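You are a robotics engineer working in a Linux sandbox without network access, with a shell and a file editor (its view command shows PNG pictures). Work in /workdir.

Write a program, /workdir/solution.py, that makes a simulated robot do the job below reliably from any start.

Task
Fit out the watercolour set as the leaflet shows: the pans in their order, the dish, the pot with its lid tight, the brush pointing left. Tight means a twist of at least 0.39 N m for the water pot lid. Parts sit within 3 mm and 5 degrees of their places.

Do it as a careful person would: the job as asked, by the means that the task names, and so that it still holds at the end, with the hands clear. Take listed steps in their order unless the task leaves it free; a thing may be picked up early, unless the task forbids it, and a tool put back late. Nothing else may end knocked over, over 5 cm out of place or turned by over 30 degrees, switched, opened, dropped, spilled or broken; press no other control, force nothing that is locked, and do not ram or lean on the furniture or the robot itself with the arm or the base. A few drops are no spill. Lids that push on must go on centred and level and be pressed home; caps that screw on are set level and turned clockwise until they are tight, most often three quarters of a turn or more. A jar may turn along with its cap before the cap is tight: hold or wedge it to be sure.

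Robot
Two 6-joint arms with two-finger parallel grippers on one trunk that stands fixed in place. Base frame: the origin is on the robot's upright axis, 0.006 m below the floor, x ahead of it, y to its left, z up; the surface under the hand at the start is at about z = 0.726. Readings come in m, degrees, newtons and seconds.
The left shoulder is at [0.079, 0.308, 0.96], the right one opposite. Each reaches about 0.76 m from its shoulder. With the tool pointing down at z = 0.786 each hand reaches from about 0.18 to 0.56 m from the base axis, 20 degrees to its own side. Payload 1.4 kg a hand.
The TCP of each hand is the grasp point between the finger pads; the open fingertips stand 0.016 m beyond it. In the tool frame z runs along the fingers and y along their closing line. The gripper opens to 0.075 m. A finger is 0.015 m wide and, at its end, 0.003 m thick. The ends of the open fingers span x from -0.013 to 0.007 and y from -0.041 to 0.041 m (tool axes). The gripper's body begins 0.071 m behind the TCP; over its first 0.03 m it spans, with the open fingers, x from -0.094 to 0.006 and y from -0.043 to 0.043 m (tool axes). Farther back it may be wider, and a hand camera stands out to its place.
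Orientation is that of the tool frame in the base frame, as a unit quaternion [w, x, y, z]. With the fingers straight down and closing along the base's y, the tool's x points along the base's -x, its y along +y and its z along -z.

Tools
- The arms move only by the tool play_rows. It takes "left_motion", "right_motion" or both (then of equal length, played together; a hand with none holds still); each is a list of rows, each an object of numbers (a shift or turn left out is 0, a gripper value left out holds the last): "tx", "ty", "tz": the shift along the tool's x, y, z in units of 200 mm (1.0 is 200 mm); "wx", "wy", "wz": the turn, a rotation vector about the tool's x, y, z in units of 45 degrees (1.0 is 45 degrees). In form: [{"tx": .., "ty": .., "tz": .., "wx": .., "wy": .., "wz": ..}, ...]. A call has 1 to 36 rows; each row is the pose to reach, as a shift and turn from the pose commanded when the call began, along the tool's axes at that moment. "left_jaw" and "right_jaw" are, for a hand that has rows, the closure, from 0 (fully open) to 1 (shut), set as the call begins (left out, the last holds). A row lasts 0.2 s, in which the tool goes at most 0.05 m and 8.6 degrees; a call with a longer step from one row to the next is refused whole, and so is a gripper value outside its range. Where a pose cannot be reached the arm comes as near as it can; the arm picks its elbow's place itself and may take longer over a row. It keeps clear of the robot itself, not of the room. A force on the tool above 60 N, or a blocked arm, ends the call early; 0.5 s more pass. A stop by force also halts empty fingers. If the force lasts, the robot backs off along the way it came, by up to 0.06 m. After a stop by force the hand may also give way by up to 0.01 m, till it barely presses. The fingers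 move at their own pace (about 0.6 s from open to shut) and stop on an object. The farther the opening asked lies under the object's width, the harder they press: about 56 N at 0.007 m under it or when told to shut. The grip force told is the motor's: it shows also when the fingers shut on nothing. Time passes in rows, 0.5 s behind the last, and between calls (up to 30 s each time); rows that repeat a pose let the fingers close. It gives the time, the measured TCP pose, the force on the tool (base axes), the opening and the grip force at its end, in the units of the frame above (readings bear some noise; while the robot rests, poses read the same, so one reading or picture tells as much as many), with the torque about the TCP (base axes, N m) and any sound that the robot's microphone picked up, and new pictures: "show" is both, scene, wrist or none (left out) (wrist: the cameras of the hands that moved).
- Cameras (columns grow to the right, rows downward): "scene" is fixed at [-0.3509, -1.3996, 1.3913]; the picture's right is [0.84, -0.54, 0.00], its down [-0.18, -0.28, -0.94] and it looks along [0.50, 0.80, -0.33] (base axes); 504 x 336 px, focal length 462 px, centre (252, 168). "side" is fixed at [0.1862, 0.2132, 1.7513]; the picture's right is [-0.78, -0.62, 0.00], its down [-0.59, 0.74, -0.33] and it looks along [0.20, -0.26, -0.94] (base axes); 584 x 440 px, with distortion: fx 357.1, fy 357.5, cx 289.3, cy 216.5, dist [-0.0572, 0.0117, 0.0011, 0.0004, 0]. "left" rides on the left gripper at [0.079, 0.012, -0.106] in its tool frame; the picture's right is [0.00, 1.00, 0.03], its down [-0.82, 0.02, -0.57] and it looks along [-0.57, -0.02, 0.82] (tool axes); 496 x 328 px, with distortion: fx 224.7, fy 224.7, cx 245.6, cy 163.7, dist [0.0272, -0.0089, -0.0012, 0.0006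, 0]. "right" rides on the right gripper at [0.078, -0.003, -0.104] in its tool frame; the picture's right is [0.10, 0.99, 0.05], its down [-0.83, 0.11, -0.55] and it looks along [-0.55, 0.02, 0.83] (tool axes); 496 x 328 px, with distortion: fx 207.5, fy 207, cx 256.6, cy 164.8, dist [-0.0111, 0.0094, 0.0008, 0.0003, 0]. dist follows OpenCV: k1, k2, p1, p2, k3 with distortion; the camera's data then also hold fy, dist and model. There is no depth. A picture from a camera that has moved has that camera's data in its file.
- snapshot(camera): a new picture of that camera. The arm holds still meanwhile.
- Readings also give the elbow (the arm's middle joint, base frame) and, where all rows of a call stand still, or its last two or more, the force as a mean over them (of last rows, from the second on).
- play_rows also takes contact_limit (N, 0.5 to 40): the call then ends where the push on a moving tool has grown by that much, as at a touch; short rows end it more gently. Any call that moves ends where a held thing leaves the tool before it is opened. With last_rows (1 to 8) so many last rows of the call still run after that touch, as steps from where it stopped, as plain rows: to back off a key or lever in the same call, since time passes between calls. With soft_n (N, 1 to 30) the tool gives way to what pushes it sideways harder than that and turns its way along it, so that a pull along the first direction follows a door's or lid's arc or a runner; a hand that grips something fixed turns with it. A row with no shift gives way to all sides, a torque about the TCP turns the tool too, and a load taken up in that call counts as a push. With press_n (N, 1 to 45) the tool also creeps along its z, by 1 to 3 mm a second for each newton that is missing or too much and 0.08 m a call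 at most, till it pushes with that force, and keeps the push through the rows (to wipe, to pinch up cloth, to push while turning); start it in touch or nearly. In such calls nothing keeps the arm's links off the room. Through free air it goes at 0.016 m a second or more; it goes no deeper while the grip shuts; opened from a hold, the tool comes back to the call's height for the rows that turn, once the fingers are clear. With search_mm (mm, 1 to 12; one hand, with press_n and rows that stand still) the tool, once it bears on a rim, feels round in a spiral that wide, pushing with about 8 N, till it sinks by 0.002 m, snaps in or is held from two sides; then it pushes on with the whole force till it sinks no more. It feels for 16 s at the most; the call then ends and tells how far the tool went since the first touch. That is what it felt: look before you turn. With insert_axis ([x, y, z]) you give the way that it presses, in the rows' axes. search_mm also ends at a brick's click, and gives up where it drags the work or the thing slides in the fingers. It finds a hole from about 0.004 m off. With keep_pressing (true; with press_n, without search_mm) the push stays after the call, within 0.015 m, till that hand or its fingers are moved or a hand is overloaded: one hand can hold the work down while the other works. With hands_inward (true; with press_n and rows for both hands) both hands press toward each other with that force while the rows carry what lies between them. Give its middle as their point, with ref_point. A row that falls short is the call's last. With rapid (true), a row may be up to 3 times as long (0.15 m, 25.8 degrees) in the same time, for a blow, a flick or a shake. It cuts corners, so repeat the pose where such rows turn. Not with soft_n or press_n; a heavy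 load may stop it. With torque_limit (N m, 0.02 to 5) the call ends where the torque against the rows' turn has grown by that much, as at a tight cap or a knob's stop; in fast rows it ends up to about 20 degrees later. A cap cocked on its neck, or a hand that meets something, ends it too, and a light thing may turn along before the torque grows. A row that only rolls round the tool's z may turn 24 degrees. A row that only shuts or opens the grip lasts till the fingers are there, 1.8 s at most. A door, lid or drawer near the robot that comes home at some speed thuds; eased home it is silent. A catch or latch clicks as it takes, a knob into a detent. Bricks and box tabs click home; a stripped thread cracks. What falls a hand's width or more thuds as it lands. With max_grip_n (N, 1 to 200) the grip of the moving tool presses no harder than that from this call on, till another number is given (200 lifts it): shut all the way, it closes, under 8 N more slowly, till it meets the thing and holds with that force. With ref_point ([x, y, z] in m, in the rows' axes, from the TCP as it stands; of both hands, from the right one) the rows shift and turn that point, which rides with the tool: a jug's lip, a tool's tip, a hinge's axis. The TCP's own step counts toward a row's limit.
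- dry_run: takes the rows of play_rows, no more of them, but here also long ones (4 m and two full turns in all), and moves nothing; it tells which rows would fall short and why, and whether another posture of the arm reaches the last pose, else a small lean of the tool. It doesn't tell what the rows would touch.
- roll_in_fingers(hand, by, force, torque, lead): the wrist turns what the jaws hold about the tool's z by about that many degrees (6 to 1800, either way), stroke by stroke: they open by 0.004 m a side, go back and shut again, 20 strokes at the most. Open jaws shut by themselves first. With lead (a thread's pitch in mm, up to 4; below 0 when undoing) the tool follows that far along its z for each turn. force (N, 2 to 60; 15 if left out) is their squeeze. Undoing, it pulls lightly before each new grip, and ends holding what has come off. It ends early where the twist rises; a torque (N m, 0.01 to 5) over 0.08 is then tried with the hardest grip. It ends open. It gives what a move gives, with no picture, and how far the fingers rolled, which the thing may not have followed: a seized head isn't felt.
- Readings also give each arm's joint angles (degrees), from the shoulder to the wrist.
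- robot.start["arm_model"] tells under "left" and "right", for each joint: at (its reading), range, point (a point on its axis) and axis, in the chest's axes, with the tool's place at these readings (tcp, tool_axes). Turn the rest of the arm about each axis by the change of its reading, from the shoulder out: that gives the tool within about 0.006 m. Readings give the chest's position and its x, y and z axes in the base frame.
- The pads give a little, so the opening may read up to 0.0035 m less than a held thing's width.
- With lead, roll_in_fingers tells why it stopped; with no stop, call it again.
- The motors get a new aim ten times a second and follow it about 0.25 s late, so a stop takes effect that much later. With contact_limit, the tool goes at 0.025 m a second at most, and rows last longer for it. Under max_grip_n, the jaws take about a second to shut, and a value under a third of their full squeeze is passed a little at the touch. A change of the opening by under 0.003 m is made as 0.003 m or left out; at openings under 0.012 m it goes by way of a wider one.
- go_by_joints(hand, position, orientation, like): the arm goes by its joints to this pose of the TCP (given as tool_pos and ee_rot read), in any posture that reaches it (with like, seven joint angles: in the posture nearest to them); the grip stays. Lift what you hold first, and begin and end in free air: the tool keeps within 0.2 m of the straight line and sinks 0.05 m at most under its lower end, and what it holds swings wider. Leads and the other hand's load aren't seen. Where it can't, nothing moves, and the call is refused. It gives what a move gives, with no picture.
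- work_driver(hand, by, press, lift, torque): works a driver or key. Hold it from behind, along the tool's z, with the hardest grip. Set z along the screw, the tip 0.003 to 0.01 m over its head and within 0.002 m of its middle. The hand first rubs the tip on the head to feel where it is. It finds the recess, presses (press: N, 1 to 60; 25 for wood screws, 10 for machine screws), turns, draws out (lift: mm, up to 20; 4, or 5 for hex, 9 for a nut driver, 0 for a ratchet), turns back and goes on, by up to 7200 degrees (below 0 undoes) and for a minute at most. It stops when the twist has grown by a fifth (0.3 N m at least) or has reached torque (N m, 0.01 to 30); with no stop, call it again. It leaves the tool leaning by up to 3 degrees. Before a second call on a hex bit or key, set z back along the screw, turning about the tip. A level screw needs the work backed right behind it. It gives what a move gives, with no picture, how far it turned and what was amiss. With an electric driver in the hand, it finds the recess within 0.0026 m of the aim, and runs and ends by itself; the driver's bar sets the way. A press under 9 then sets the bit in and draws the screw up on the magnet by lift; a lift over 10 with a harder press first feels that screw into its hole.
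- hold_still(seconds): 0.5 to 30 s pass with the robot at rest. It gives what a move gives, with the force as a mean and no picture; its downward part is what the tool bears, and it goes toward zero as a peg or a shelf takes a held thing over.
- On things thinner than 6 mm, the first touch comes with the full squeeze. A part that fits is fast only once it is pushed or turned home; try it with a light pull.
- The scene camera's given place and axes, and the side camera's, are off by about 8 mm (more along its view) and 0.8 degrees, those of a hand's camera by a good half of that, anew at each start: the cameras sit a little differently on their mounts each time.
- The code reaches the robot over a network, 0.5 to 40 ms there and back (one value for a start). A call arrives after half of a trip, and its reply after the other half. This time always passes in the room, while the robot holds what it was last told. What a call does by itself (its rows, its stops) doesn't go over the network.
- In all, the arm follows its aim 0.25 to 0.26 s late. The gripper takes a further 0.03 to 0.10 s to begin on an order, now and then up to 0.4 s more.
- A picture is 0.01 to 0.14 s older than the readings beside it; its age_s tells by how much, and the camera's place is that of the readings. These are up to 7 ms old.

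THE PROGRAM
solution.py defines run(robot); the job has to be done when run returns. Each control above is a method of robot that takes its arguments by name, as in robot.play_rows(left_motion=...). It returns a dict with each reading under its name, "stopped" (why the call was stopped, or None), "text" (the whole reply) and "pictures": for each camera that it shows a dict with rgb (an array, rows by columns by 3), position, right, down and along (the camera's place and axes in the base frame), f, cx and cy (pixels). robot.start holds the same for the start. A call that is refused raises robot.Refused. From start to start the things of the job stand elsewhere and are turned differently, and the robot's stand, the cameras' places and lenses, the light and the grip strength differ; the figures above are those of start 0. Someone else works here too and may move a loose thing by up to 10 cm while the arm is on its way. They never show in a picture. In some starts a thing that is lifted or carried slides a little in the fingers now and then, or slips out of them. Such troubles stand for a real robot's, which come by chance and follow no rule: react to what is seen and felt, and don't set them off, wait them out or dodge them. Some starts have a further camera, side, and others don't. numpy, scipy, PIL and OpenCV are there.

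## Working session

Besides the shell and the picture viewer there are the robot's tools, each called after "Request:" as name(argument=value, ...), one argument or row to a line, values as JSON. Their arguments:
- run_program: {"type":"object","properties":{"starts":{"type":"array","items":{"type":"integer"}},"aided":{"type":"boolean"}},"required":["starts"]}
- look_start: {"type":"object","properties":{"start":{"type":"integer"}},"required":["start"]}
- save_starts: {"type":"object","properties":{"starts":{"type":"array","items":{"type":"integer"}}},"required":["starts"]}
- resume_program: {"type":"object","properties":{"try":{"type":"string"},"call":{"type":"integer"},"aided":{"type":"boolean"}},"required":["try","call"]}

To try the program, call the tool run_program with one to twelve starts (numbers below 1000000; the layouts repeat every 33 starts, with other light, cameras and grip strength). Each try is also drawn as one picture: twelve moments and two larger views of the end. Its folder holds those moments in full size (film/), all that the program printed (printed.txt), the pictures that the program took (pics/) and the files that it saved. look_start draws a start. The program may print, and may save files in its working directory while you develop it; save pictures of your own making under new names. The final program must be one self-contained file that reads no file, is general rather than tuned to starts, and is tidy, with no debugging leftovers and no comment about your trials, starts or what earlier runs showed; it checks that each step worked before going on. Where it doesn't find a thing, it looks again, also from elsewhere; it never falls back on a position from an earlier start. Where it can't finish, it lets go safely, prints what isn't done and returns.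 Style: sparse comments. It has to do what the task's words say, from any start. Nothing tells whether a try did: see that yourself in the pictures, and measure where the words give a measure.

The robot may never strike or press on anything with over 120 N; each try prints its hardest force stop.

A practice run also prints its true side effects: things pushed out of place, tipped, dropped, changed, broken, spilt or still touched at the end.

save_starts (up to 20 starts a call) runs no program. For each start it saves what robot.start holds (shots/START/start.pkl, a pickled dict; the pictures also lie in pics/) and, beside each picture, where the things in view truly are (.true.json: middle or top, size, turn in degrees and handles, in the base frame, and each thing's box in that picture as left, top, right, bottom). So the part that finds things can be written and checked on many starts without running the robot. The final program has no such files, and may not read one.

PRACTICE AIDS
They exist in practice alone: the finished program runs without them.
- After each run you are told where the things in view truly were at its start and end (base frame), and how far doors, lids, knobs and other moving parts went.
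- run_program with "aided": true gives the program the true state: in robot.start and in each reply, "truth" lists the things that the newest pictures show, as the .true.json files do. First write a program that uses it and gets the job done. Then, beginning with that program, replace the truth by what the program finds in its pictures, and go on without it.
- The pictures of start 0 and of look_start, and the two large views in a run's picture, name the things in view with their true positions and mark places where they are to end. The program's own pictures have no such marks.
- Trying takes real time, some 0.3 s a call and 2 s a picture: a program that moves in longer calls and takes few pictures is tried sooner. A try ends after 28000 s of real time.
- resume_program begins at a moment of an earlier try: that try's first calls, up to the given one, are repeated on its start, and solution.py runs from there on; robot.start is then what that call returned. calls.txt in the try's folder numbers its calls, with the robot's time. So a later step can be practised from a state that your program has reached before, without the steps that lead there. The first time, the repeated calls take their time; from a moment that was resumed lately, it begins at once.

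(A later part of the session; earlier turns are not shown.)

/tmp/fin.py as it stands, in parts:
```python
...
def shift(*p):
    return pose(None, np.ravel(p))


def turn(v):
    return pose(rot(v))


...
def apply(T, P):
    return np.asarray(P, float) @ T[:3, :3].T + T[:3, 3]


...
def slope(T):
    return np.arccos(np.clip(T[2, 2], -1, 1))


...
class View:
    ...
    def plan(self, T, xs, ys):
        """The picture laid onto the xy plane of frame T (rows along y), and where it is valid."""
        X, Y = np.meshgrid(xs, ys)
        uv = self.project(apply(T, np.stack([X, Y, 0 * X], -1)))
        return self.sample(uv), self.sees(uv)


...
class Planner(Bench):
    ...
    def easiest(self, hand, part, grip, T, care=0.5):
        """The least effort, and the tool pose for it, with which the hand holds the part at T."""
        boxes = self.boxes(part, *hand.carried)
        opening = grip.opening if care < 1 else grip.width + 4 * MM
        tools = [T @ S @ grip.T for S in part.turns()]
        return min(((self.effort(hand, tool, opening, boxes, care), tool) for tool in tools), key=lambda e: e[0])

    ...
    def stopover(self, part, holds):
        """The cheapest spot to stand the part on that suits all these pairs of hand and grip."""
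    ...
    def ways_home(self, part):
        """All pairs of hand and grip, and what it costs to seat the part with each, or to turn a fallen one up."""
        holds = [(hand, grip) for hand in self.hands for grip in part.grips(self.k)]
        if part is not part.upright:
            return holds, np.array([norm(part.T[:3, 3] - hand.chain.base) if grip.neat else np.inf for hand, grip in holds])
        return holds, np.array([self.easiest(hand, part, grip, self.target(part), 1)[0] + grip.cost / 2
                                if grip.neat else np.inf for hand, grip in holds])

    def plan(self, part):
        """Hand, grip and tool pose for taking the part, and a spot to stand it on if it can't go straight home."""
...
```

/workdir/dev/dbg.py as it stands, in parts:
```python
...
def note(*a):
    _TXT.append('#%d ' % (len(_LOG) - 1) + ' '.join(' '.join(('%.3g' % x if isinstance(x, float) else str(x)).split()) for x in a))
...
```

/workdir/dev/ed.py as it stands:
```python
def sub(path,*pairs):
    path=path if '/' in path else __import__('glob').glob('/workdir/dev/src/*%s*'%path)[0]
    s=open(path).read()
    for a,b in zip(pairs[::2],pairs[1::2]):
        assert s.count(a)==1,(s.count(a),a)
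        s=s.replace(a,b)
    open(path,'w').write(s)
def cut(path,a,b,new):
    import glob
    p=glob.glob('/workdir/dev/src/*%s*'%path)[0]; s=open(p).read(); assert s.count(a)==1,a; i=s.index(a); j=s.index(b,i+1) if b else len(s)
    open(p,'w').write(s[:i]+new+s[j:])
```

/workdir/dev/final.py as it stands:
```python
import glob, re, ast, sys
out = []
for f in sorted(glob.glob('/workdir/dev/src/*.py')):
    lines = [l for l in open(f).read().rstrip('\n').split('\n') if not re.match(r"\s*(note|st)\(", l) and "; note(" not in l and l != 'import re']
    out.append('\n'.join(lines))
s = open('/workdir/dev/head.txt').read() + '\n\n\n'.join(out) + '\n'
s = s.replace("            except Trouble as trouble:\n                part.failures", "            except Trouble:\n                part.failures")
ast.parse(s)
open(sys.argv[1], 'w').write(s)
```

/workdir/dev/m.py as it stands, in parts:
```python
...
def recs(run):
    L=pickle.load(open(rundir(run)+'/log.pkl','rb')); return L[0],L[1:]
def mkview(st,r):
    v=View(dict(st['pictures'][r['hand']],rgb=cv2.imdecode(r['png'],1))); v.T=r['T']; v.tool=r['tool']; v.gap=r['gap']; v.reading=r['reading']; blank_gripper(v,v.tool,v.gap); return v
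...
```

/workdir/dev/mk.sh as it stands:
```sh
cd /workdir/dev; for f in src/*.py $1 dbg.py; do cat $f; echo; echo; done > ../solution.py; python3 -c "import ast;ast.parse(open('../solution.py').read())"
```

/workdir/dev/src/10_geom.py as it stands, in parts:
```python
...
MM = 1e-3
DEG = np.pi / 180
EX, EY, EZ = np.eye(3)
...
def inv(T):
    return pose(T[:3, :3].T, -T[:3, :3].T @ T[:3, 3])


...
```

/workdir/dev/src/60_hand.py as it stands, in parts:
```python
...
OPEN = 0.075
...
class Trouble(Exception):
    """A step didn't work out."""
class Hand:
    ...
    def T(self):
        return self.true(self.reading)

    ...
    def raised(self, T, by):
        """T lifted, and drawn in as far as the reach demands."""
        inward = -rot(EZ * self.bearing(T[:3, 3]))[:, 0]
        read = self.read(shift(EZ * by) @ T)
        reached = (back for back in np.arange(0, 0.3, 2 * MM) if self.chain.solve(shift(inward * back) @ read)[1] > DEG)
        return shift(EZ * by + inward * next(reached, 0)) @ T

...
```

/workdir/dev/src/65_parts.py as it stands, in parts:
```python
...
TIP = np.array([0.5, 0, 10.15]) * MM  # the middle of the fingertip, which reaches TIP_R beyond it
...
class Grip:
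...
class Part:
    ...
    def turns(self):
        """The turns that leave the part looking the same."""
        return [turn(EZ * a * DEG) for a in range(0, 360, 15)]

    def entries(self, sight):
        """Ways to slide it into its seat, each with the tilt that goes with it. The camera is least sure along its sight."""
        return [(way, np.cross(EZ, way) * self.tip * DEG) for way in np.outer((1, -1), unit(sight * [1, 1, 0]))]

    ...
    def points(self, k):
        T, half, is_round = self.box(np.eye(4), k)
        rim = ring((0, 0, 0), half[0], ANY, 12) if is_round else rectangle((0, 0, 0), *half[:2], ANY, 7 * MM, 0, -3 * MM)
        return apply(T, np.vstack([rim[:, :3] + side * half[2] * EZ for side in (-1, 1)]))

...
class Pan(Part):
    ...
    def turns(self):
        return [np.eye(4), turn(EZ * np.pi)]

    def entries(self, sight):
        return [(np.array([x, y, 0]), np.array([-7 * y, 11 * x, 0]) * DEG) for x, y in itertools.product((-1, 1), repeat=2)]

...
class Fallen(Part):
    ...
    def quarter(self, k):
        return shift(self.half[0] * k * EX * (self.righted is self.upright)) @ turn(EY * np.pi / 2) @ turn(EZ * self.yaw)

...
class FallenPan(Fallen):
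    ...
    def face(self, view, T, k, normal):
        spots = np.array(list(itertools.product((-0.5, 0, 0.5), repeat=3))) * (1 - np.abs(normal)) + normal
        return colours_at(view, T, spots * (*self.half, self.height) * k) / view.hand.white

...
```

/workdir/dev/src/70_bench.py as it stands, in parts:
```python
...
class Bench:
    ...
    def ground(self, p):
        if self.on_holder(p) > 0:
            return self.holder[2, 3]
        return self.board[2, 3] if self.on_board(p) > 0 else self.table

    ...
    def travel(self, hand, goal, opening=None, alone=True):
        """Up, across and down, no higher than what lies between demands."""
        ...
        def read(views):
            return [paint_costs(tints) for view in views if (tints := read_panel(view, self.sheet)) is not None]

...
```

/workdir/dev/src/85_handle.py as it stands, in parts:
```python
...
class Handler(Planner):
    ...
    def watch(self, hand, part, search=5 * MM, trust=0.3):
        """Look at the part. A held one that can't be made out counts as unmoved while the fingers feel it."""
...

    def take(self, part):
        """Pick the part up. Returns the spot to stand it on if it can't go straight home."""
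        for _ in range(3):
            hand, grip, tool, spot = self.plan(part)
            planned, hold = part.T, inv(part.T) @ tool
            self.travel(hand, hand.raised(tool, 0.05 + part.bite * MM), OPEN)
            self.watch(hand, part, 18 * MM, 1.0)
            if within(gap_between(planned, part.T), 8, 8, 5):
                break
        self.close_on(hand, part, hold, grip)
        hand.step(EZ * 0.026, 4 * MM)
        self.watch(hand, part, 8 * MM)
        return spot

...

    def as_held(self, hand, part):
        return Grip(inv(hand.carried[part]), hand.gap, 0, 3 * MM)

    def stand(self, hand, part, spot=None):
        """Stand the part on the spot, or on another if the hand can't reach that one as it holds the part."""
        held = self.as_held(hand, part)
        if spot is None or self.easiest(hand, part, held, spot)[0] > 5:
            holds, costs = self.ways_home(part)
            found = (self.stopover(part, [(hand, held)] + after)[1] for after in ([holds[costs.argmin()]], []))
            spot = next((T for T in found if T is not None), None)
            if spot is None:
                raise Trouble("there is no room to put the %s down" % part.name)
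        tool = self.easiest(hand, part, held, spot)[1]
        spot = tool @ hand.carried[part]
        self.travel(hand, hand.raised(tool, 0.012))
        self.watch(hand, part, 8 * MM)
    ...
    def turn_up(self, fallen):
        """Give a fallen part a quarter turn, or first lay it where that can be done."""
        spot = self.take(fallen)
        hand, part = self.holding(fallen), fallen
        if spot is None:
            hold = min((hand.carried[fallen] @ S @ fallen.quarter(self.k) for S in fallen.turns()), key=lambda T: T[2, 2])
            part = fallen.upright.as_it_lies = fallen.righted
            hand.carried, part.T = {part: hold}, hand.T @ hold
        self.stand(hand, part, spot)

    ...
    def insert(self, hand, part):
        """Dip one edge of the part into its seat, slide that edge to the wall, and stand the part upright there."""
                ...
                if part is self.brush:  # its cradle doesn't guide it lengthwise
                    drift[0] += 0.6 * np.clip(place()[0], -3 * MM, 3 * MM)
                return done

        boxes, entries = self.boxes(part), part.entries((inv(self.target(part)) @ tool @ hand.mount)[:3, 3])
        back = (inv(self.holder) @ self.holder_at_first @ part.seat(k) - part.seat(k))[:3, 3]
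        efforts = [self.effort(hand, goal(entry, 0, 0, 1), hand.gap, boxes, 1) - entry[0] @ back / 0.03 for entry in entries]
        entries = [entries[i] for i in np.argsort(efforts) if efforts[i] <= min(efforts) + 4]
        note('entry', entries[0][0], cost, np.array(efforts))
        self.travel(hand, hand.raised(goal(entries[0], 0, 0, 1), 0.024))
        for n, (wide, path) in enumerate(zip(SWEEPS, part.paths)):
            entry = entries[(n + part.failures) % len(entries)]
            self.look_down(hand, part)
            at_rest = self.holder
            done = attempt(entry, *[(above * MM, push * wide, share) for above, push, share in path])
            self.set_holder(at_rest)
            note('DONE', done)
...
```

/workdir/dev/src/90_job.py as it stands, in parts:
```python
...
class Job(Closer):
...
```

```bash
cd /workdir/dev; cat > /tmp/e41.py <<'E'
import sys; sys.path.insert(0,'/workdir/dev')
from ed import *
sub('85_','''    def take(self, part):
''','''    def look_over(self, hand, part, tool):
        self.travel(hand, hand.raised(tool, 0.05 + part.bite * MM), OPEN)
        return self.watch(hand, part, 18 * MM, 1.0)

    def take(self, part):
''',
'''            self.travel(hand, hand.raised(tool, 0.05 + part.bite * MM), OPEN)
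            self.watch(hand, part, 18 * MM, 1.0)
''','''            self.look_over(hand, part, tool)
''',
'''    def as_held(self, hand, part):
        return Grip(inv(hand.carried[part]), hand.gap, 0, 3 * MM)

    def stand(self, hand, part, spot=None):
        """Stand the part on the spot, or on another if the hand can't reach that one as it holds the part."""
        held = self.as_held(hand, part)
        if spot is None or self.easiest(hand, part, held, spot)[0] > 5:
            holds, costs = self.ways_home(part)
            found = (self.stopover(part, [(hand, held)] + after)[1] for after in ([holds[costs.argmin()]], []))
            spot = next((T for T in found if T is not None), None)
            if spot is None:
                raise Trouble("there is no room to put the %s down" % part.name)
        tool = self.easiest(hand, part, held, spot)[1]
        spot = tool @ hand.carried[part]
''','''    def as_held(self, hand, part, lean=0):
        return Grip(inv(hand.carried[part]) @ shift(TIP) @ turn(EY * lean * DEG) @ shift(-TIP), hand.gap, 0, 3 * MM)

    def room_for(self, hand, part):
        """A tool pose that stands the held part on a free spot; as a last resort on one edge, from where it settles."""
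        holds, costs = self.ways_home(part)
        for after, lean in [([holds[costs.argmin()]], 0)] + [([], lean) for lean in (0, -10, 10, -20, 20, -50, 50, -90, 90)]:
            held = self.as_held(hand, part, lean)
            if (spot := self.stopover(part, [(hand, held)] + after)[1]) is not None:
                tool = self.easiest(hand, part, held, spot)[1]
                foot, edge = (apply(T, part.points(self.k))[:, 2].min() for T in (spot, tool @ hand.carried[part]))
                note('room', part.name, lean, (foot - edge) * 1000)
                return shift(0, 0, bool(lean) * max(foot - edge, 0)) @ tool
        raise Trouble("there is no room to put the %s down" % part.name)

    def stand(self, hand, part, spot=None):
        """Stand the part on the spot, or on another if the hand can't reach that one as it holds the part."""
        cost, tool = (np.inf, None) if spot is None else self.easiest(hand, part, self.as_held(hand, part), spot)
        if cost > 5:
            tool = self.room_for(hand, part)
        spot = tool @ hand.carried[part]
''',
'''        spot = self.take(fallen)
''','''        if isinstance(fallen, UpturnedPan):  # from afar, paint in glare passes for the white underside
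            (hand, _, tool, _), pan = self.plan(fallen), fallen.upright
            view = self.look_over(hand, fallen, tool)
            top = np.median(fallen.face(view, fallen.T, self.k, EZ), 0)
            note('underside', top)
            if top.min() < 0.7 * top.max():
                pan.as_it_lies, pan.T = pan, fallen.T @ shift(0, 0, fallen.height * self.k)
                return
        spot = self.take(fallen)
''',
'''        note('entry', entries[0][0]''','''        entries[1:] = sorted(entries[1:], key=lambda entry: entry[0] @ entries[0][0])  # the opposite way comes second
        note('entry', entries[0][0]''')
E
python3 /tmp/e41.py; sh mk.sh exp10.py; python3 final.py /tmp/final.py; python3 lint.py /tmp/final.py; grep -n "#64 \|#65 \|#79 " /workdir/runs/034_start104/notes.txt | cut -c1-100 | head -5; grep -n "def travel" -A42 src/70_bench.py | cut -d- -f2- | cut -c1-170; grep -n "real time" /workdir/runs/034*/notes.txt
```

```text
unused top ['run']
attrs never read set()
unused local board_shape {'eye'}
unused local guesses {'view', 'k'}
unused local entries {'sight'}
unused local outline {'eye'}
unused local entries {'sight'}
unused local guesses {'view', 'k'}
long []
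113:#64 yellow pan 0.96 0.894 97 [ 0.19 0.52 0.57 0. -0. 0.42] loose 0.0271 1.14
114:#64 miss [-0.01 -1.03 0.42 0.27 0.2 -0.11] lead [ 0.08 0.1 0.73 -0.2 -0.09 -0.08] trail [-0.01 0
115:#64 TROUBLE the yellow pan doesn't go in
141:#79 fallen yellow pan 0.645 0.624 40 [ 0.23 -0.18 -0.04 -0. -0. 0.06] loose 0.306 10
142:#79 TROUBLE there is no room to put the yellow pan down
68:    def travel(self, hand, goal, opening=None, alone=True):
        """Up, across and down, no higher than what lies between demands."""
        if alone:
            self.park(hand.partner)
        start, ends = hand.command, (hand.true(hand.command), goal)
        if self.board is None:
            heights, boxes = [max(T[2, 3] for T in ends)], []
        else:
            heights, boxes = min(T[2, 3] for T in ends) + np.arange(0, 0.2, 0.015), self.boxes(*hand.carried)
        load = [apply(turn(EY * a * DEG) @ T, part.points(self.k)) for part, T in hand.carried.items() for a in part.swings]
        points = np.vstack([hand.body(opening or hand.gap)] + load)
        best = -np.inf, None
        for z in heights:
            arc = hand.arc(*[hand.read(hand.raised(T, max(z - T[2, 3], 0))) for T in ends])
            free = clearance(np.array([apply(hand.true(read), points) for read in arc]), boxes)
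            free = min(free, *(hand.spare(read, opening or hand.gap) + 0.01 for read in arc))
            if free > best[0] + 2 * MM:
                best = free, arc
            if free > 0.015:
                break
        arc, end = best[1], hand.read(goal)
        rows = hand.between(start, arc[0], 0.015) + arc + arc[-1:] + hand.between(arc[-1], end, 0.015) + [end] * 2
        hand.play(rows, opening)

    def park(self, hand):
        if norm(gap_between(hand.T, hand.home)[:3]) > 0.04:
            self.travel(hand, hand.home, alone=False)

    def holding(self, part):
        return next((hand for hand in self.hands if part in hand.carried), None)

    def tour(self, hand, poses):
        for T in poses:
            if T is not None:
                with contextlib.suppress(Trouble):
                    self.travel(hand, hand.raised(T, 0), None if hand.carried else OPEN)
                yield hand.look()

    def holder_edges(self, eye):
        """The edges of the holder and of what sits in it, evenly spread in the picture and without the hidden ones."""
        seated = [part for part in self.parts if part.home is not None]
        models = [holder_shape(eye, self.k)]
        for i, part in enumerate(seated):
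/workdir/runs/034_start104/notes.txt:1049:#376 real time 4.28e+03 cpu 361
/workdir/runs/034_start108/notes.txt:787:#270 real time 2.84e+03 cpu 298
/workdir/runs/034_start73/notes.txt:743:#234 real time 2.37e+03 cpu 176
/workdir/runs/034_start77/notes.txt:625:#201 real time 2.36e+03 cpu 197
/workdir/runs/034_start79/notes.txt:646:#208 real time 1.98e+03 cpu 162
```

```bash
cd /workdir/dev; cat > /tmp/t43.py <<'E'
import sys,os,time; sys.path.insert(0,'/workdir/dev')
exec(open('/workdir/dev/m.py').read())
np.set_printoptions(precision=2,suppress=True)
def note(*a): print(' ',*[str(x)[:60] for x in a])
st,L=recs('034_start104')
class R: start=st
b=Job(R); r=L[70]; f=r['follow'][0]
b.holder,b.board,b.k=f['holder'],f['board'],r['k']; b.holder_at_first=b.holder
pan=b.pans[0]; up=[x for x in pan.falls if isinstance(x,UpturnedPan)][0]
pan.as_it_lies=up; pan.T=up.T=f['prior']; hand=b.hands[1]
def look():
    v=mkview(st,r); v.hand=hand; v.found={}; return v
for h in b.hands: h.look=look
b.travel=lambda *a,**k:None
b.turn_up(up); print(pan.as_it_lies is pan, pan.T[:3,3], b.table)
b.watch(hand,pan,18*MM,1.0)
r=L[79]; f=r['follow'][0]; fallen=up.righted; H=inv(r['tool'])@f['T']
hold=min((H@S@fallen.quarter(b.k) for S in fallen.turns()),key=lambda T:T[2,2])
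for extra in (0,-15,15,-60,60,180):
    hand.carried={pan:turn(EY*extra*DEG)@hold}; t=time.time()
    try:
        tool=b.room_for(hand,pan); T=tool@hand.carried[pan]; print(extra,'tilt',slope(T)/DEG,'low',(apply(T,pan.points(b.k))[:,2].min()-b.ground(T[:3,3]))*1000,time.time()-t)
    except Trouble as e: print(extra,e,time.time()-t)
E
python3 /tmp/t43.py 2>&1 | cut -c1-170 | tail -30
```

```text
  plan fallen yellow pan 0.5814115520039841 0.2011912832100346 0.3802202687939495 0.3802202687939495 right pitch 36.0 width 41.291562603787604 False
  fallen yellow pan 1.0 0.996881793661955 80 [ 0.69 -0.83  1.03 -0.    0.    0.9 ] loose 0.07314710267258384 0.0001974248870700241
  underside [0.96 0.99 0.53]
True [ 0.27 -0.05  0.73] 0.7173817199161039
  yellow pan 1.0 0.9978307377482729 124 [-0.06  0.08  2.8  -0.    0.    0.05] loose 0.0 0.0
Traceback (most recent call last):
  File "/tmp/t43.py", line 22, in <module>
    tool=b.room_for(hand,pan); T=tool@hand.carried[pan]; print(extra,'tilt',slope(T)/DEG,'low',(apply(T,pan.points(b.k))[:,2].min()-b.ground(T[:3,3]))*1000,time.time()-t)
  File "/workdir/dev/src/85_handle.py", line 166, in room_for
    holds, costs = self.ways_home(part)
                   ~~~~~~~~~~~~~~^^^^^^
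  File "/workdir/dev/src/80_plan.py", line 67, in ways_home
    return holds, np.array([self.easiest(hand, part, grip, self.target(part), 1)[0] + grip.cost / 2
                                                           ~~~~~~~~~~~^^^^^^
  File "/workdir/dev/src/80_plan.py", line 32, in target
    return self.holder @ part.seat(self.k, -part.sunk(self.k))
                         ~~~~~~~~~^^^^^^^^^^^^^^^^^^^^^^^^^^^^
  File "/workdir/dev/src/65_parts.py", line 74, in seat
    return shift(np.add(self.rim, (0, 0, self.height)) * k + EZ * (-self.depth * k if above is None else above))
                 ~~~~~~^^^^^^^^^^^^^^^^^^^^^^^^^^^^^^^
TypeError: unsupported operand type(s) for +: 'NoneType' and 'float'
```

```bash
cd /workdir/dev; sed -i 's/^pan=b.pans\[0\];/pan=b.pans[0]; pan.rim=pocket_middle(0);/' /tmp/t43.py; python3 /tmp/t43.py 2>&1 | cut -c1-170 | tail -13
```

```text
  yellow pan 1.0 0.9978307377482729 124 [-0.06  0.08  2.8  -0.    0.    0.05] loose 0.0 0.0
  room yellow pan 10 2.8024629092716635
0 tilt 9.999955937660744 low 0.0 4.418930768966675
  room yellow pan 0 0.0
-15 tilt 0.0 low 0.0 0.43148374557495117
  room yellow pan 20 4.626500580559245
15 tilt 19.999911195594233 low 0.0 6.051244497299194
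  room yellow pan 0 0.0
-60 tilt 0.0 low 0.0 0.3962991237640381
  room yellow pan 90 -5.372931898995237
60 tilt 89.999496366262 low 5.372931898995237 5.1075499057769775
  room yellow pan -90 -30.884636890610494
180 tilt 89.999496366262 low 30.884636890610494 3.828205108642578
```

```bash
cd /workdir/dev; cp -r src /tmp/src_bak11; python3 final.py /workdir/solution.py; python3 lint.py /workdir/solution.py | tail -3; cd /workdir; python3 -c "import solution"; grep -c "note(\|pickle\|open(" solution.py; wc solution.py; head -24 solution.py; md5sum solution.py
```

```text
unused local entries {'sight'}
unused local guesses {'view', 'k'}
long []
0
  2416  15653 118921 solution.py
"""Fits out the watercolour set: the pans in the leaflet's order, the dish, the pot with its lid tight, the brush.

The hand cameras find everything by fitting edge models, and many views of the holder calibrate both arms.
Each part is guided into its seat by sight and checked there; after a mishap it is looked for and taken anew.
"""

import contextlib
import functools
import itertools

import cv2
import numpy as np
from scipy.linalg import block_diag
from scipy.optimize import least_squares, linear_sum_assignment

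MM = 1e-3
DEG = np.pi / 180
EX, EY, EZ = np.eye(3)


# ---------------------------------------------------------------- geometry

def unit(v):
    v = np.asarray(v, float)
00f813df96b2d13c3540aa61cc06fa9b  solution.py
```

Request:
run_program(
  starts=[20,21,22,23,24,25],
)

```text
start 20: the program ran to its end; ended at 1405 s after 899 calls; force stops 0; side effects: none; picture: runs/035_start20/film.png
truly, at the start (base frame, m): walnut paint holder middle [0.49, -0.005, 0.745], turned -4.0 degrees; yellow paint pan middle [0.64, 0.288, 0.731], turned 0.0 degrees; orange paint pan middle [0.474, 0.301, 0.733], turned -167.0 degrees; red paint pan middle [0.616, 0.113, 0.735], turned 42.0 degrees; purple paint pan middle [0.463, 0.155, 0.735], turned 136.0 degrees; blue paint pan middle [0.597, 0.262, 0.735], turned 78.0 degrees; green paint pan middle [0.502, 0.198, 0.735], turned 46.0 degrees; brown paint pan middle [0.672, 0.188, 0.735], turned 136.0 degrees; black paint pan middle [0.539, 0.125, 0.735], turned 10.0 degrees; mixing dish middle [0.37, -0.216, 0.735], turned -171.0 degrees; water pot middle [0.383, -0.345, 0.752], turned 54.0 degrees; red paint brush middle [0.588, -0.282, 0.743], turned -102.0 degrees; water pot lid middle [0.518, -0.274, 0.735], turned 5.0 degrees; watercolour work board middle [0.536, -0.046, 0.731], turned -102.0 degrees
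truly, at the end (base frame, m): walnut paint holder middle [0.5, -0.006, 0.745], turned -5.0 degrees; yellow paint pan middle [0.396, 0.052, 0.75], turned -5.0 degrees; orange paint pan middle [0.426, 0.049, 0.75], turned 175.0 degrees; red paint pan middle [0.457, 0.047, 0.75], turned -5.0 degrees; purple paint pan middle [0.488, 0.044, 0.75], turned 175.0 degrees; blue paint pan middle [0.519, 0.042, 0.75], turned -5.0 degrees; green paint pan middle [0.55, 0.039, 0.75], turned -5.0 degrees; brown paint pan middle [0.581, 0.036, 0.75], turned 175.0 degrees; black paint pan middle [0.611, 0.033, 0.75], turned -5.0 degrees; mixing dish middle [0.446, -0.019, 0.752], turned -177.0 degrees; water pot middle [0.55, -0.027, 0.759], turned -6.0 degrees; red paint brush middle [0.512, -0.073, 0.762], turned -5.0 degrees; water pot lid middle [0.55, -0.027, 0.78], turned -113.0 degrees; small blue t-shirt middle [0.514, -0.502, 0.754], its own corners (two of the hem, then the upper outer ends) [[0.447, -0.486, 0.722], [0.502, -0.498, 0.721], [0.522, -0.6, 0.721], [0.475, -0.409, 0.725]], the middle of its top edge [0.602, -0.527, 0.721], 21% lying open
The set is fitted out.

start 21: the program ran to its end; ended at 1633 s after 1217 calls; force stops 0; side effects: none; picture: runs/035_start21/film.png
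truly, at the start (base frame, m): walnut paint holder middle [0.42, 0.102, 0.745], turned -86.0 degrees; yellow paint pan middle [0.453, 0.292, 0.735], turned -33.0 degrees; orange paint pan middle [0.331, 0.511, 0.726], turned -15.0 degrees; red paint pan middle [0.49, 0.413, 0.735], turned 32.0 degrees; purple paint pan middle [0.534, 0.36, 0.735], turned 103.0 degrees; blue paint pan middle [0.421, 0.381, 0.735], turned -73.0 degrees; green paint pan middle [0.369, 0.271, 0.735], turned 17.0 degrees; brown paint pan middle [0.239, 0.389, 0.726], turned 8.0 degrees; black paint pan middle [0.477, 0.475, 0.735], turned 60.0 degrees; mixing dish middle [0.444, -0.082, 0.736], turned 47.0 degrees; water pot middle [0.373, -0.199, 0.743], turned -156.0 degrees; red paint brush middle [0.64, -0.046, 0.743], turned 104.0 degrees; water pot lid middle [0.539, -0.112, 0.734], turned -35.0 degrees; watercolour work board middle [0.491, 0.146, 0.731], turned -76.0 degrees
truly, at the end (base frame, m): walnut paint holder middle [0.419, 0.1, 0.745], turned -87.0 degrees; yellow paint pan middle [0.462, 0.211, 0.75], turned -87.0 degrees; orange paint pan middle [0.464, 0.18, 0.75], turned -87.0 degrees; red paint pan middle [0.466, 0.149, 0.75], turned -87.0 degrees; purple paint pan middle [0.467, 0.118, 0.75], turned -87.0 degrees; blue paint pan middle [0.469, 0.087, 0.75], turned 93.0 degrees; green paint pan middle [0.471, 0.055, 0.75], turned -87.0 degrees; brown paint pan middle [0.473, 0.024, 0.75], turned -87.0 degrees; black paint pan middle [0.474, -0.007, 0.75], turned -87.0 degrees; mixing dish middle [0.399, 0.15, 0.751], turned 96.0 degrees; water pot middle [0.405, 0.047, 0.759], turned 65.0 degrees; red paint brush middle [0.353, 0.075, 0.762], turned -87.0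 degrees; water pot lid middle [0.405, 0.047, 0.779], turned -180.0 degrees; gift crate middle [0.37, 0.405, 0.584], turned -76.0 degrees; watercolour work board middle [0.491, 0.146, 0.731], turned -76.0 degrees; orange tea towel middle [0.667, 0.492, 0.743], its own corners [[0.671, 0.46, 0.72], [0.648, 0.519, 0.72], [0.639, 0.51, 0.742], [0.694, 0.474, 0.72]], 23% lying open
The set is fitted out.

start 22: the program ran to its end; ended at 1488 s after 1202 calls; force stops 0; side effects: none; picture: runs/035_start22/film.png
truly, at the start (base frame, m): walnut paint holder middle [0.461, -0.043, 0.749], turned -12.0 degrees; yellow paint pan middle [0.579, 0.26, 0.74], turned 166.0 degrees; orange paint pan middle [0.308, 0.141, 0.731], turned -137.0 degrees; red paint pan middle [0.668, 0.195, 0.74], turned 113.0 degrees; purple paint pan middle [0.404, 0.11, 0.731], turned -8.0 degrees; blue paint pan middle [0.518, 0.165, 0.74], turned 128.0 degrees; green paint pan middle [0.658, 0.103, 0.74], turned 0.0 degrees; brown paint pan middle [0.585, 0.211, 0.74], turned -96.0 degrees; black paint pan middle [0.578, 0.157, 0.74], turned 110.0 degrees; mixing dish middle [0.491, -0.264, 0.74], turned -173.0 degrees; water pot middle [0.524, -0.372, 0.757], turned 107.0 degrees; red paint brush middle [0.721, -0.266, 0.748], turned 94.0 degrees; water pot lid middle [0.676, -0.297, 0.739], turned -138.0 degrees; watercolour work board middle [0.607, -0.047, 0.736], turned -86.0 degrees
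truly, at the end (base frame, m): walnut paint holder middle [0.463, -0.044, 0.749], turned -13.0 degrees; yellow paint pan middle [0.367, 0.029, 0.75], turned 167.0 degrees; orange paint pan middle [0.398, 0.022, 0.751], turned -14.0 degrees; red paint pan middle [0.428, 0.015, 0.753], turned -13.0 degrees; purple paint pan middle [0.459, 0.008, 0.754], turned -13.0 degrees; blue paint pan middle [0.489, 0.001, 0.756], turned 167.0 degrees; green paint pan middle [0.52, -0.007, 0.757], turned 167.0 degrees; brown paint pan middle [0.551, -0.014, 0.759], turned -13.0 degrees; black paint pan middle [0.581, -0.021, 0.76], turned 167.0 degrees; mixing dish middle [0.407, -0.049, 0.753], turned 176.0 degrees; water pot middle [0.509, -0.073, 0.766], turned 70.0 degrees; red paint brush middle [0.465, -0.115, 0.766], turned -13.0 degrees; water pot lid middle [0.508, -0.073, 0.787], turned -99.0 degrees
The set is fitted out.

start 23: the program ran to its end; ended at 2108 s after 1658 calls; force stops 0; side effects: none; picture: runs/035_start23/film.png
truly, at the start (base frame, m): walnut paint holder middle [0.528, -0.16, 0.752], turned -95.0 degrees; yellow paint pan middle [0.635, 0.181, 0.741], turned 124.0 degrees; orange paint pan middle [0.545, 0.27, 0.732], turned -56.0 degrees; red paint pan middle [0.483, 0.034, 0.741], turned -16.0 degrees; purple paint pan middle [0.699, 0.108, 0.741], turned -10.0 degrees; blue paint pan middle [0.571, 0.088, 0.741], turned -73.0 degrees; green paint pan middle [0.561, 0.03, 0.741], turned -69.0 degrees; brown paint pan middle [0.622, 0.02, 0.741], turned 139.0 degrees; black paint pan middle [0.475, 0.139, 0.741], turned 41.0 degrees; mixing dish middle [0.461, -0.339, 0.743], turned 11.0 degrees; water pot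 middle [0.454, -0.454, 0.759], turned 15.0 degrees; red paint brush middle [0.619, -0.384, 0.75], turned -98.0 degrees; water pot lid middle [0.517, -0.413, 0.74], turned 63.0 degrees; watercolour work board middle [0.552, -0.139, 0.737], turned -98.0 degrees
truly, at the end (base frame, m): walnut paint holder middle [0.505, -0.164, 0.752], turned -90.0 degrees; yellow paint pan middle [0.556, -0.05, 0.757], turned 90.0 degrees; orange paint pan middle [0.556, -0.082, 0.757], turned -90.0 degrees; red paint pan middle [0.556, -0.115, 0.757], turned 90.0 degrees; purple paint pan middle [0.557, -0.147, 0.757], turned 90.0 degrees; blue paint pan middle [0.557, -0.18, 0.757], turned -90.0 degrees; green paint pan middle [0.557, -0.212, 0.757], turned 91.0 degrees; brown paint pan middle [0.557, -0.245, 0.757], turned -90.0 degrees; black paint pan middle [0.557, -0.277, 0.757], turned -90.0 degrees; mixing dish middle [0.488, -0.11, 0.759], turned -79.0 degrees; water pot middle [0.488, -0.218, 0.767], turned -100.0 degrees; red paint brush middle [0.436, -0.184, 0.769], turned -90.0 degrees; water pot lid middle [0.488, -0.218, 0.788], turned -111.0 degrees; small blue t-shirt middle [0.557, -0.616, 0.759], its own corners (two of the hem, then the upper outer ends) [[0.49, -0.605, 0.727], [0.546, -0.613, 0.726], [0.573, -0.713, 0.726], [0.512, -0.526, 0.731]], the middle of its top edge [0.648, -0.634, 0.727], 21% lying open
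The set is fitted out.

start 24: the program ran to its end; ended at 1597 s after 1076 calls; force stops 0; side effects: none; picture: runs/035_start24/film.png
truly, at the start (base frame, m): walnut paint holder middle [0.487, -0.146, 0.737], turned 14.0 degrees; yellow paint pan middle [0.63, 0.079, 0.727], turned -9.0 degrees; orange paint pan middle [0.358, 0.236, 0.718], turned 115.0 degrees; red paint pan middle [0.547, 0.228, 0.727], turned -77.0 degrees; purple paint pan middle [0.376, 0.074, 0.718], turned 135.0 degrees; blue paint pan middle [0.6, 0.185, 0.727], turned -93.0 degrees; green paint pan middle [0.476, 0.142, 0.727], turned 123.0 degrees; brown paint pan middle [0.66, 0.173, 0.727], turned -77.0 degrees; black paint pan middle [0.558, 0.078, 0.727], turned -74.0 degrees; mixing dish middle [0.49, -0.299, 0.728], turned 38.0 degrees; water pot middle [0.405, -0.391, 0.735], turned 162.0 degrees; red paint brush middle [0.668, -0.301, 0.735], turned -91.0 degrees; water pot lid middle [0.536, -0.354, 0.726], turned 66.0 degrees; watercolour work board middle [0.574, -0.079, 0.723], turned -91.0 degrees
truly, at the end (base frame, m): walnut paint holder middle [0.49, -0.145, 0.737], turned 13.0 degrees; yellow paint pan middle [0.373, -0.122, 0.742], turned 13.0 degrees; orange paint pan middle [0.403, -0.115, 0.742], turned 13.0 degrees; red paint pan middle [0.433, -0.108, 0.742], turned 13.0 degrees; purple paint pan middle [0.464, -0.102, 0.742], turned 13.0 degrees; blue paint pan middle [0.494, -0.094, 0.742], turned -167.0 degrees; green paint pan middle [0.524, -0.087, 0.742], turned -167.0 degrees; brown paint pan middle [0.554, -0.08, 0.742], turned -167.0 degrees; black paint pan middle [0.584, -0.074, 0.742], turned -166.0 degrees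; mixing dish middle [0.443, -0.173, 0.743], turned 57.0 degrees; water pot middle [0.543, -0.149, 0.751], turned 94.0 degrees; red paint brush middle [0.521, -0.207, 0.753], turned 13.0 degrees; water pot lid middle [0.543, -0.149, 0.771], turned 6.0 degrees; small blue t-shirt middle [0.64, -0.55, 0.746], its own corners (two of the hem, then the upper outer ends) [[0.572, -0.548, 0.713], [0.628, -0.548, 0.713], [0.668, -0.644, 0.712], [0.583, -0.467, 0.717]], the middle of its top edge [0.732, -0.556, 0.713], 21% lying open
The set is fitted out.

start 25: the program ran to its end; ended at 1407 s after 1072 calls; force stops 0; side effects: none; picture: runs/035_start25/film.png
truly, at the start (base frame, m): walnut paint holder middle [0.365, 0.07, 0.747], turned -173.0 degrees; yellow paint pan middle [0.525, 0.446, 0.73], turned 142.0 degrees; orange paint pan middle [0.315, 0.32, 0.73], turned -50.0 degrees; red paint pan middle [0.38, 0.249, 0.738], turned 177.0 degrees; purple paint pan middle [0.557, 0.261, 0.738], turned -87.0 degrees; blue paint pan middle [0.406, 0.335, 0.738], turned -41.0 degrees; green paint pan middle [0.5, 0.229, 0.738], turned -178.0 degrees; brown paint pan middle [0.473, 0.308, 0.738], turned -105.0 degrees; black paint pan middle [0.545, 0.359, 0.738], turned 144.0 degrees; mixing dish middle [0.388, -0.159, 0.736], turned 33.0 degrees; water pot middle [0.388, -0.254, 0.746], turned -96.0 degrees; red paint brush middle [0.624, -0.137, 0.746], turned 95.0 degrees; water pot lid middle [0.542, -0.191, 0.738], turned -156.0 degrees; watercolour work board middle [0.507, 0.072, 0.734], turned -85.0 degrees; watercolour leaflet middle [0.752, 0.066, 0.846], turned -88.0 degrees
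truly, at the end (base frame, m): walnut paint holder middle [0.369, 0.07, 0.747], turned -173.0 degrees; yellow paint pan middle [0.481, 0.034, 0.758], turned -173.0 degrees; orange paint pan middle [0.45, 0.031, 0.757], turned 7.0 degrees; red paint pan middle [0.419, 0.027, 0.755], turned -173.0 degrees; purple paint pan middle [0.389, 0.024, 0.753], turned -174.0 degrees; blue paint pan middle [0.358, 0.02, 0.751], turned 7.0 degrees; green paint pan middle [0.328, 0.017, 0.75], turned -173.0 degrees; brown paint pan middle [0.298, 0.013, 0.748], turned -173.0 degrees; black paint pan middle [0.267, 0.009, 0.746], turned 7.0 degrees; mixing dish middle [0.418, 0.092, 0.757], turned -23.0 degrees; water pot middle [0.315, 0.08, 0.758], turned 159.0 degrees; red paint brush middle [0.342, 0.133, 0.763], turned -173.0 degrees; water pot lid middle [0.314, 0.08, 0.779], turned -133.0 degrees; small blue t-shirt middle [0.626, -0.389, 0.757], its own corners (two of the hem, then the upper outer ends) [[0.558, -0.395, 0.725], [0.614, -0.389, 0.724], [0.664, -0.48, 0.724], [0.56, -0.313, 0.729]], the middle of its top edge [0.718, -0.386, 0.725], 21% lying open
The set is fitted out.
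```

```bash
cd /workdir; md5sum solution.py; ls runs/035_start20 | head; tail -3 runs/035_start20/calls.txt | cut -c1-260; cat dev/src/88_lid.py | sed -n 60,140p; cat > /tmp/chk.py <<'E'
import numpy as np,sys
def check(name,h,pans,dish,pot,brush,lid):
    nom=np.array([((i-3.5)*31.87,50.15) for i in range(8)]+[(-53.1,-17.4),(53.1,-17.4),(19.4,-68.55)])@[1,1j]
    got=np.array([complex(p[0]-h[0],p[1]-h[1]) for p in pans+[dish,pot,brush]])
    a=(got[:10]*nom[:10].conj()).sum()/(abs(nom[:10])**2).sum(); e=abs(got-a*nom); yaw=np.degrees(np.angle(a))
    print(name,'k %.3f'%abs(a),'yaw diff %.1f'%((yaw-h[2]+180)%360-180),'pans max %.1f mm'%e[:8].max(),'%.1f deg'%max(abs((p[2]-yaw+90)%180-90) for p in pans),
      'dish %.1f pot %.1f brush %.1f mm'%tuple(e[8:]),'%.1f deg'%((brush[2]-yaw+180)%360-180),'lid off %.0f up %.0f'%(np.hypot(lid[0]-pot[0],lid[1]-pot[1]),lid[2]-pot[2]))
E
cat > /tmp/c35.py <<'E'
from chk import check
check(20,(500,-6,-5),[(396,52,-5),(426,49,175),(457,47,-5),(488,44,175),(519,42,-5),(550,39,-5),(581,36,175),(611,33,-5)],(446,-19),(550,-27,759),(512,-73,-5),(550,-27,780))
check(21,(419,100,-87),[(462,211,-87),(464,180,-87),(466,149,-87),(467,118,-87),(469,87,93),(471,55,-87),(473,24,-87),(474,-7,-87)],(399,150),(405,47,759),(353,75,-87),(405,47,779))
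check(22,(463,-44,-13),[(367,29,167),(398,22,-14),(428,15,-13),(459,8,-13),(489,1,167),(520,-7,167),(551,-14,-13),(581,-21,167)],(407,-49),(509,-73,766),(465,-115,-13),(508,-73,787))
check(23,(505,-164,-90),[(556,-50,90),(556,-82,-90),(556,-115,90),(557,-147,90),(557,-180,-90),(557,-212,91),(557,-245,-90),(557,-277,-90)],(488,-110),(488,-218,767),(436,-184,-90),(488,-218,788))
check(24,(490,-145,13),[(373,-122,13),(403,-115,13),(433,-108,13),(464,-102,13),(494,-94,-167),(524,-87,-167),(554,-80,-167),(584,-74,-166)],(443,-173),(543,-149,751),(521,-207,13),(543,-149,771))
check(25,(369,70,-173),[(481,34,-173),(450,31,7),(419,27,-173),(389,24,-174),(358,20,7),(328,17,-173),(298,13,-173),(267,9,7)],(418,92),(315,80,758),(342,133,-173),(314,80,779))
E
cd /tmp; python3 c35.py
```

```text
00f813df96b2d13c3540aa61cc06fa9b  solution.py
calls.txt
film
film.png
pics
printed.txt
solution.py
897 1398.4 s snapshot
898 1399.3 s play_rows
899 1405.1 s play_rows
        """A low pose for the closed pot at which both hands have room, and the pose of the hand that holds it there."""
        helper, grip, boxes = hand.partner, inv(hand.carried[self.jar]), self.boxes(self.jar)
        best = (np.inf,)
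        for z, x, y in itertools.product(np.arange(0.18, 0.3, 0.02), np.arange(0.28, 0.53, 0.05), np.arange(0.25, -0.2, -0.05)):
            p = np.array([x, y * hand.side, self.table + z])
            cost, T = 12 * z, pose(rot(EZ * helper.bearing(p)) @ rot(EY * 25 * DEG), p)
            for back in (STAND_BY, STAND_BY / 2, 0):
                low = shift(0, 0, -0.012) @ self.clasp(T, back)
                cost += self.effort(helper, low, OPEN, boxes, 0) if cost < best[0] else 0
            for away in np.array([0, -20, 20, -40, 40, -60, 60, -80, 80]) * DEG:
                total, middle = cost + away ** 2, T @ turn(EZ * (away - heading(grip)))
                for a in (-STROKE / 2, STROKE / 2):
                    total += self.effort(hand, middle @ turn(EZ * a) @ grip, hand.gap, boxes, 0) if total < best[0] else 0
                best = min(best, (total, T, middle @ grip), key=lambda b: b[0])
        if best[0] == np.inf:
            raise Trouble("no room for both hands at the pot")
        note('meeting', best[0], best[1][:3, 3] * 1000, heading(inv(best[1]) @ best[2]) / DEG)
        return best[1:]

    def clasp_pot(self, helper, T):
        """Guide the helping hand round the pot by its own camera."""
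        foot = shift(0, 0, -JAR_Z * self.k) @ turn(EX * np.pi)

        def seen(search):
            view = helper.look()
            fit = fit_pose(view, lambda eye: foot_shape(eye, self.k), T @ foot, spread(10, np.array([1.5, 1.5, 0.03])),
                           search, reaches=(5, 4, 3, 2, 1.5), plane=view.T)
            note('foot', fit.support, fit.count, gap_between(T @ foot, fit.T) / U)
            if fit.support < 0.5:
                raise Trouble("the helping hand doesn't see the pot")
            return fit.T @ inv(foot)

        T = seen(0.03)
        for back, close in ((0.03, 3), (0, 1.8)):
            for _ in range(4):
                helper.move(self.clasp(T, back))
                T = seen(8 * MM)
                note('clasp', gap_between(helper.T, self.clasp(T, back)) / U)
                if within(gap_between(helper.T, self.clasp(T, back)), close, 2.5, 2):
                    break

    def twist(self, hand, helper):
        """One stroke, in small steps, with the pot held fast. Tells whether the lid came tight."""
        helper.set_jaw(0, 5, max_grip_n=200)
        st('clasped %.1f' % (helper.gap * 1000), hand)
        if abs(helper.gap - 2 * POT_R * self.k + 1.5 * MM) > 3.5 * MM:
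            raise Trouble("the helping hand missed the pot")
        turned, twists = 0, [0]
        while turned < STROKE:
            step = (5 if twists[-1] < 0.3 else 2.5) * DEG
            self.spin(hand, hand.T @ hand.carried[self.jar], -step)
            st('twist', hand)
            turned += step
            twists.append(np.dot(hand.reply[hand.name + "_ft_torque"], (hand.reading @ hand.carried[self.jar])[:3, 2]))
            # Weak pads slip on a tight lid before the full twist is reached.
            if twists[-1] > TWIST or np.sum(np.array(twists) > LEAST_TWIST) > 12:
                return True
        return False

    def tighten(self, hand):
        """One hand holds the pot from the side while the other turns the lid."""
        helper = hand.partner
        T, tool = self.meeting(hand)
        self.travel(hand, tool)
        self.travel(helper, self.clasp(T, STAND_BY), OPEN, alone=False)
        stand_by = helper.T
        try:
            self.clasp_pot(helper, T)
            for back in [STROKE / 2] + [STROKE] * 14:
                self.spin(hand, hand.T @ hand.carried[self.jar], back)
                self.tight = self.twist(hand, helper)
                if self.tight:
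                    break
                helper.set_jaw(helper.gap + 0.016, 4)
        finally:
            helper.set_jaw(OPEN, 5)
            helper.step(gap_between(helper.T, stand_by)[:3])
            self.park(helper)
        self.watch(hand, self.jar, 8 * MM)
20 k 0.973 yaw diff 0.3 pans max 1.4 mm 0.3 deg dish 1.2 pot 0.1 brush 1.7 mm -0.3 deg lid off 0 up 21
21 k 0.980 yaw diff 0.0 pans max 1.0 mm 0.0 deg dish 1.1 pot 0.3 brush 2.5 mm -0.0 deg lid off 0 up 20
22 k 0.986 yaw diff -0.2 pans max 0.7 mm 0.8 deg dish 1.1 pot 1.1 brush 1.5 mm 0.2 deg lid off 1 up 21
23 k 1.022 yaw diff 0.4 pans max 1.0 mm 0.6 deg dish 1.1 pot 0.6 brush 0.9 mm -0.4 deg lid off 0 up 21
24 k 0.970 yaw diff 0.1 pans max 1.0 mm 0.9 deg dish 0.7 pot 1.2 brush 2.9 mm -0.1 deg lid off 0 up 20
25 k 0.964 yaw diff -0.6 pans max 1.2 mm 0.6 deg dish 0.4 pot 1.6 brush 1.2 mm 0.6 deg lid off 1 up 21
```

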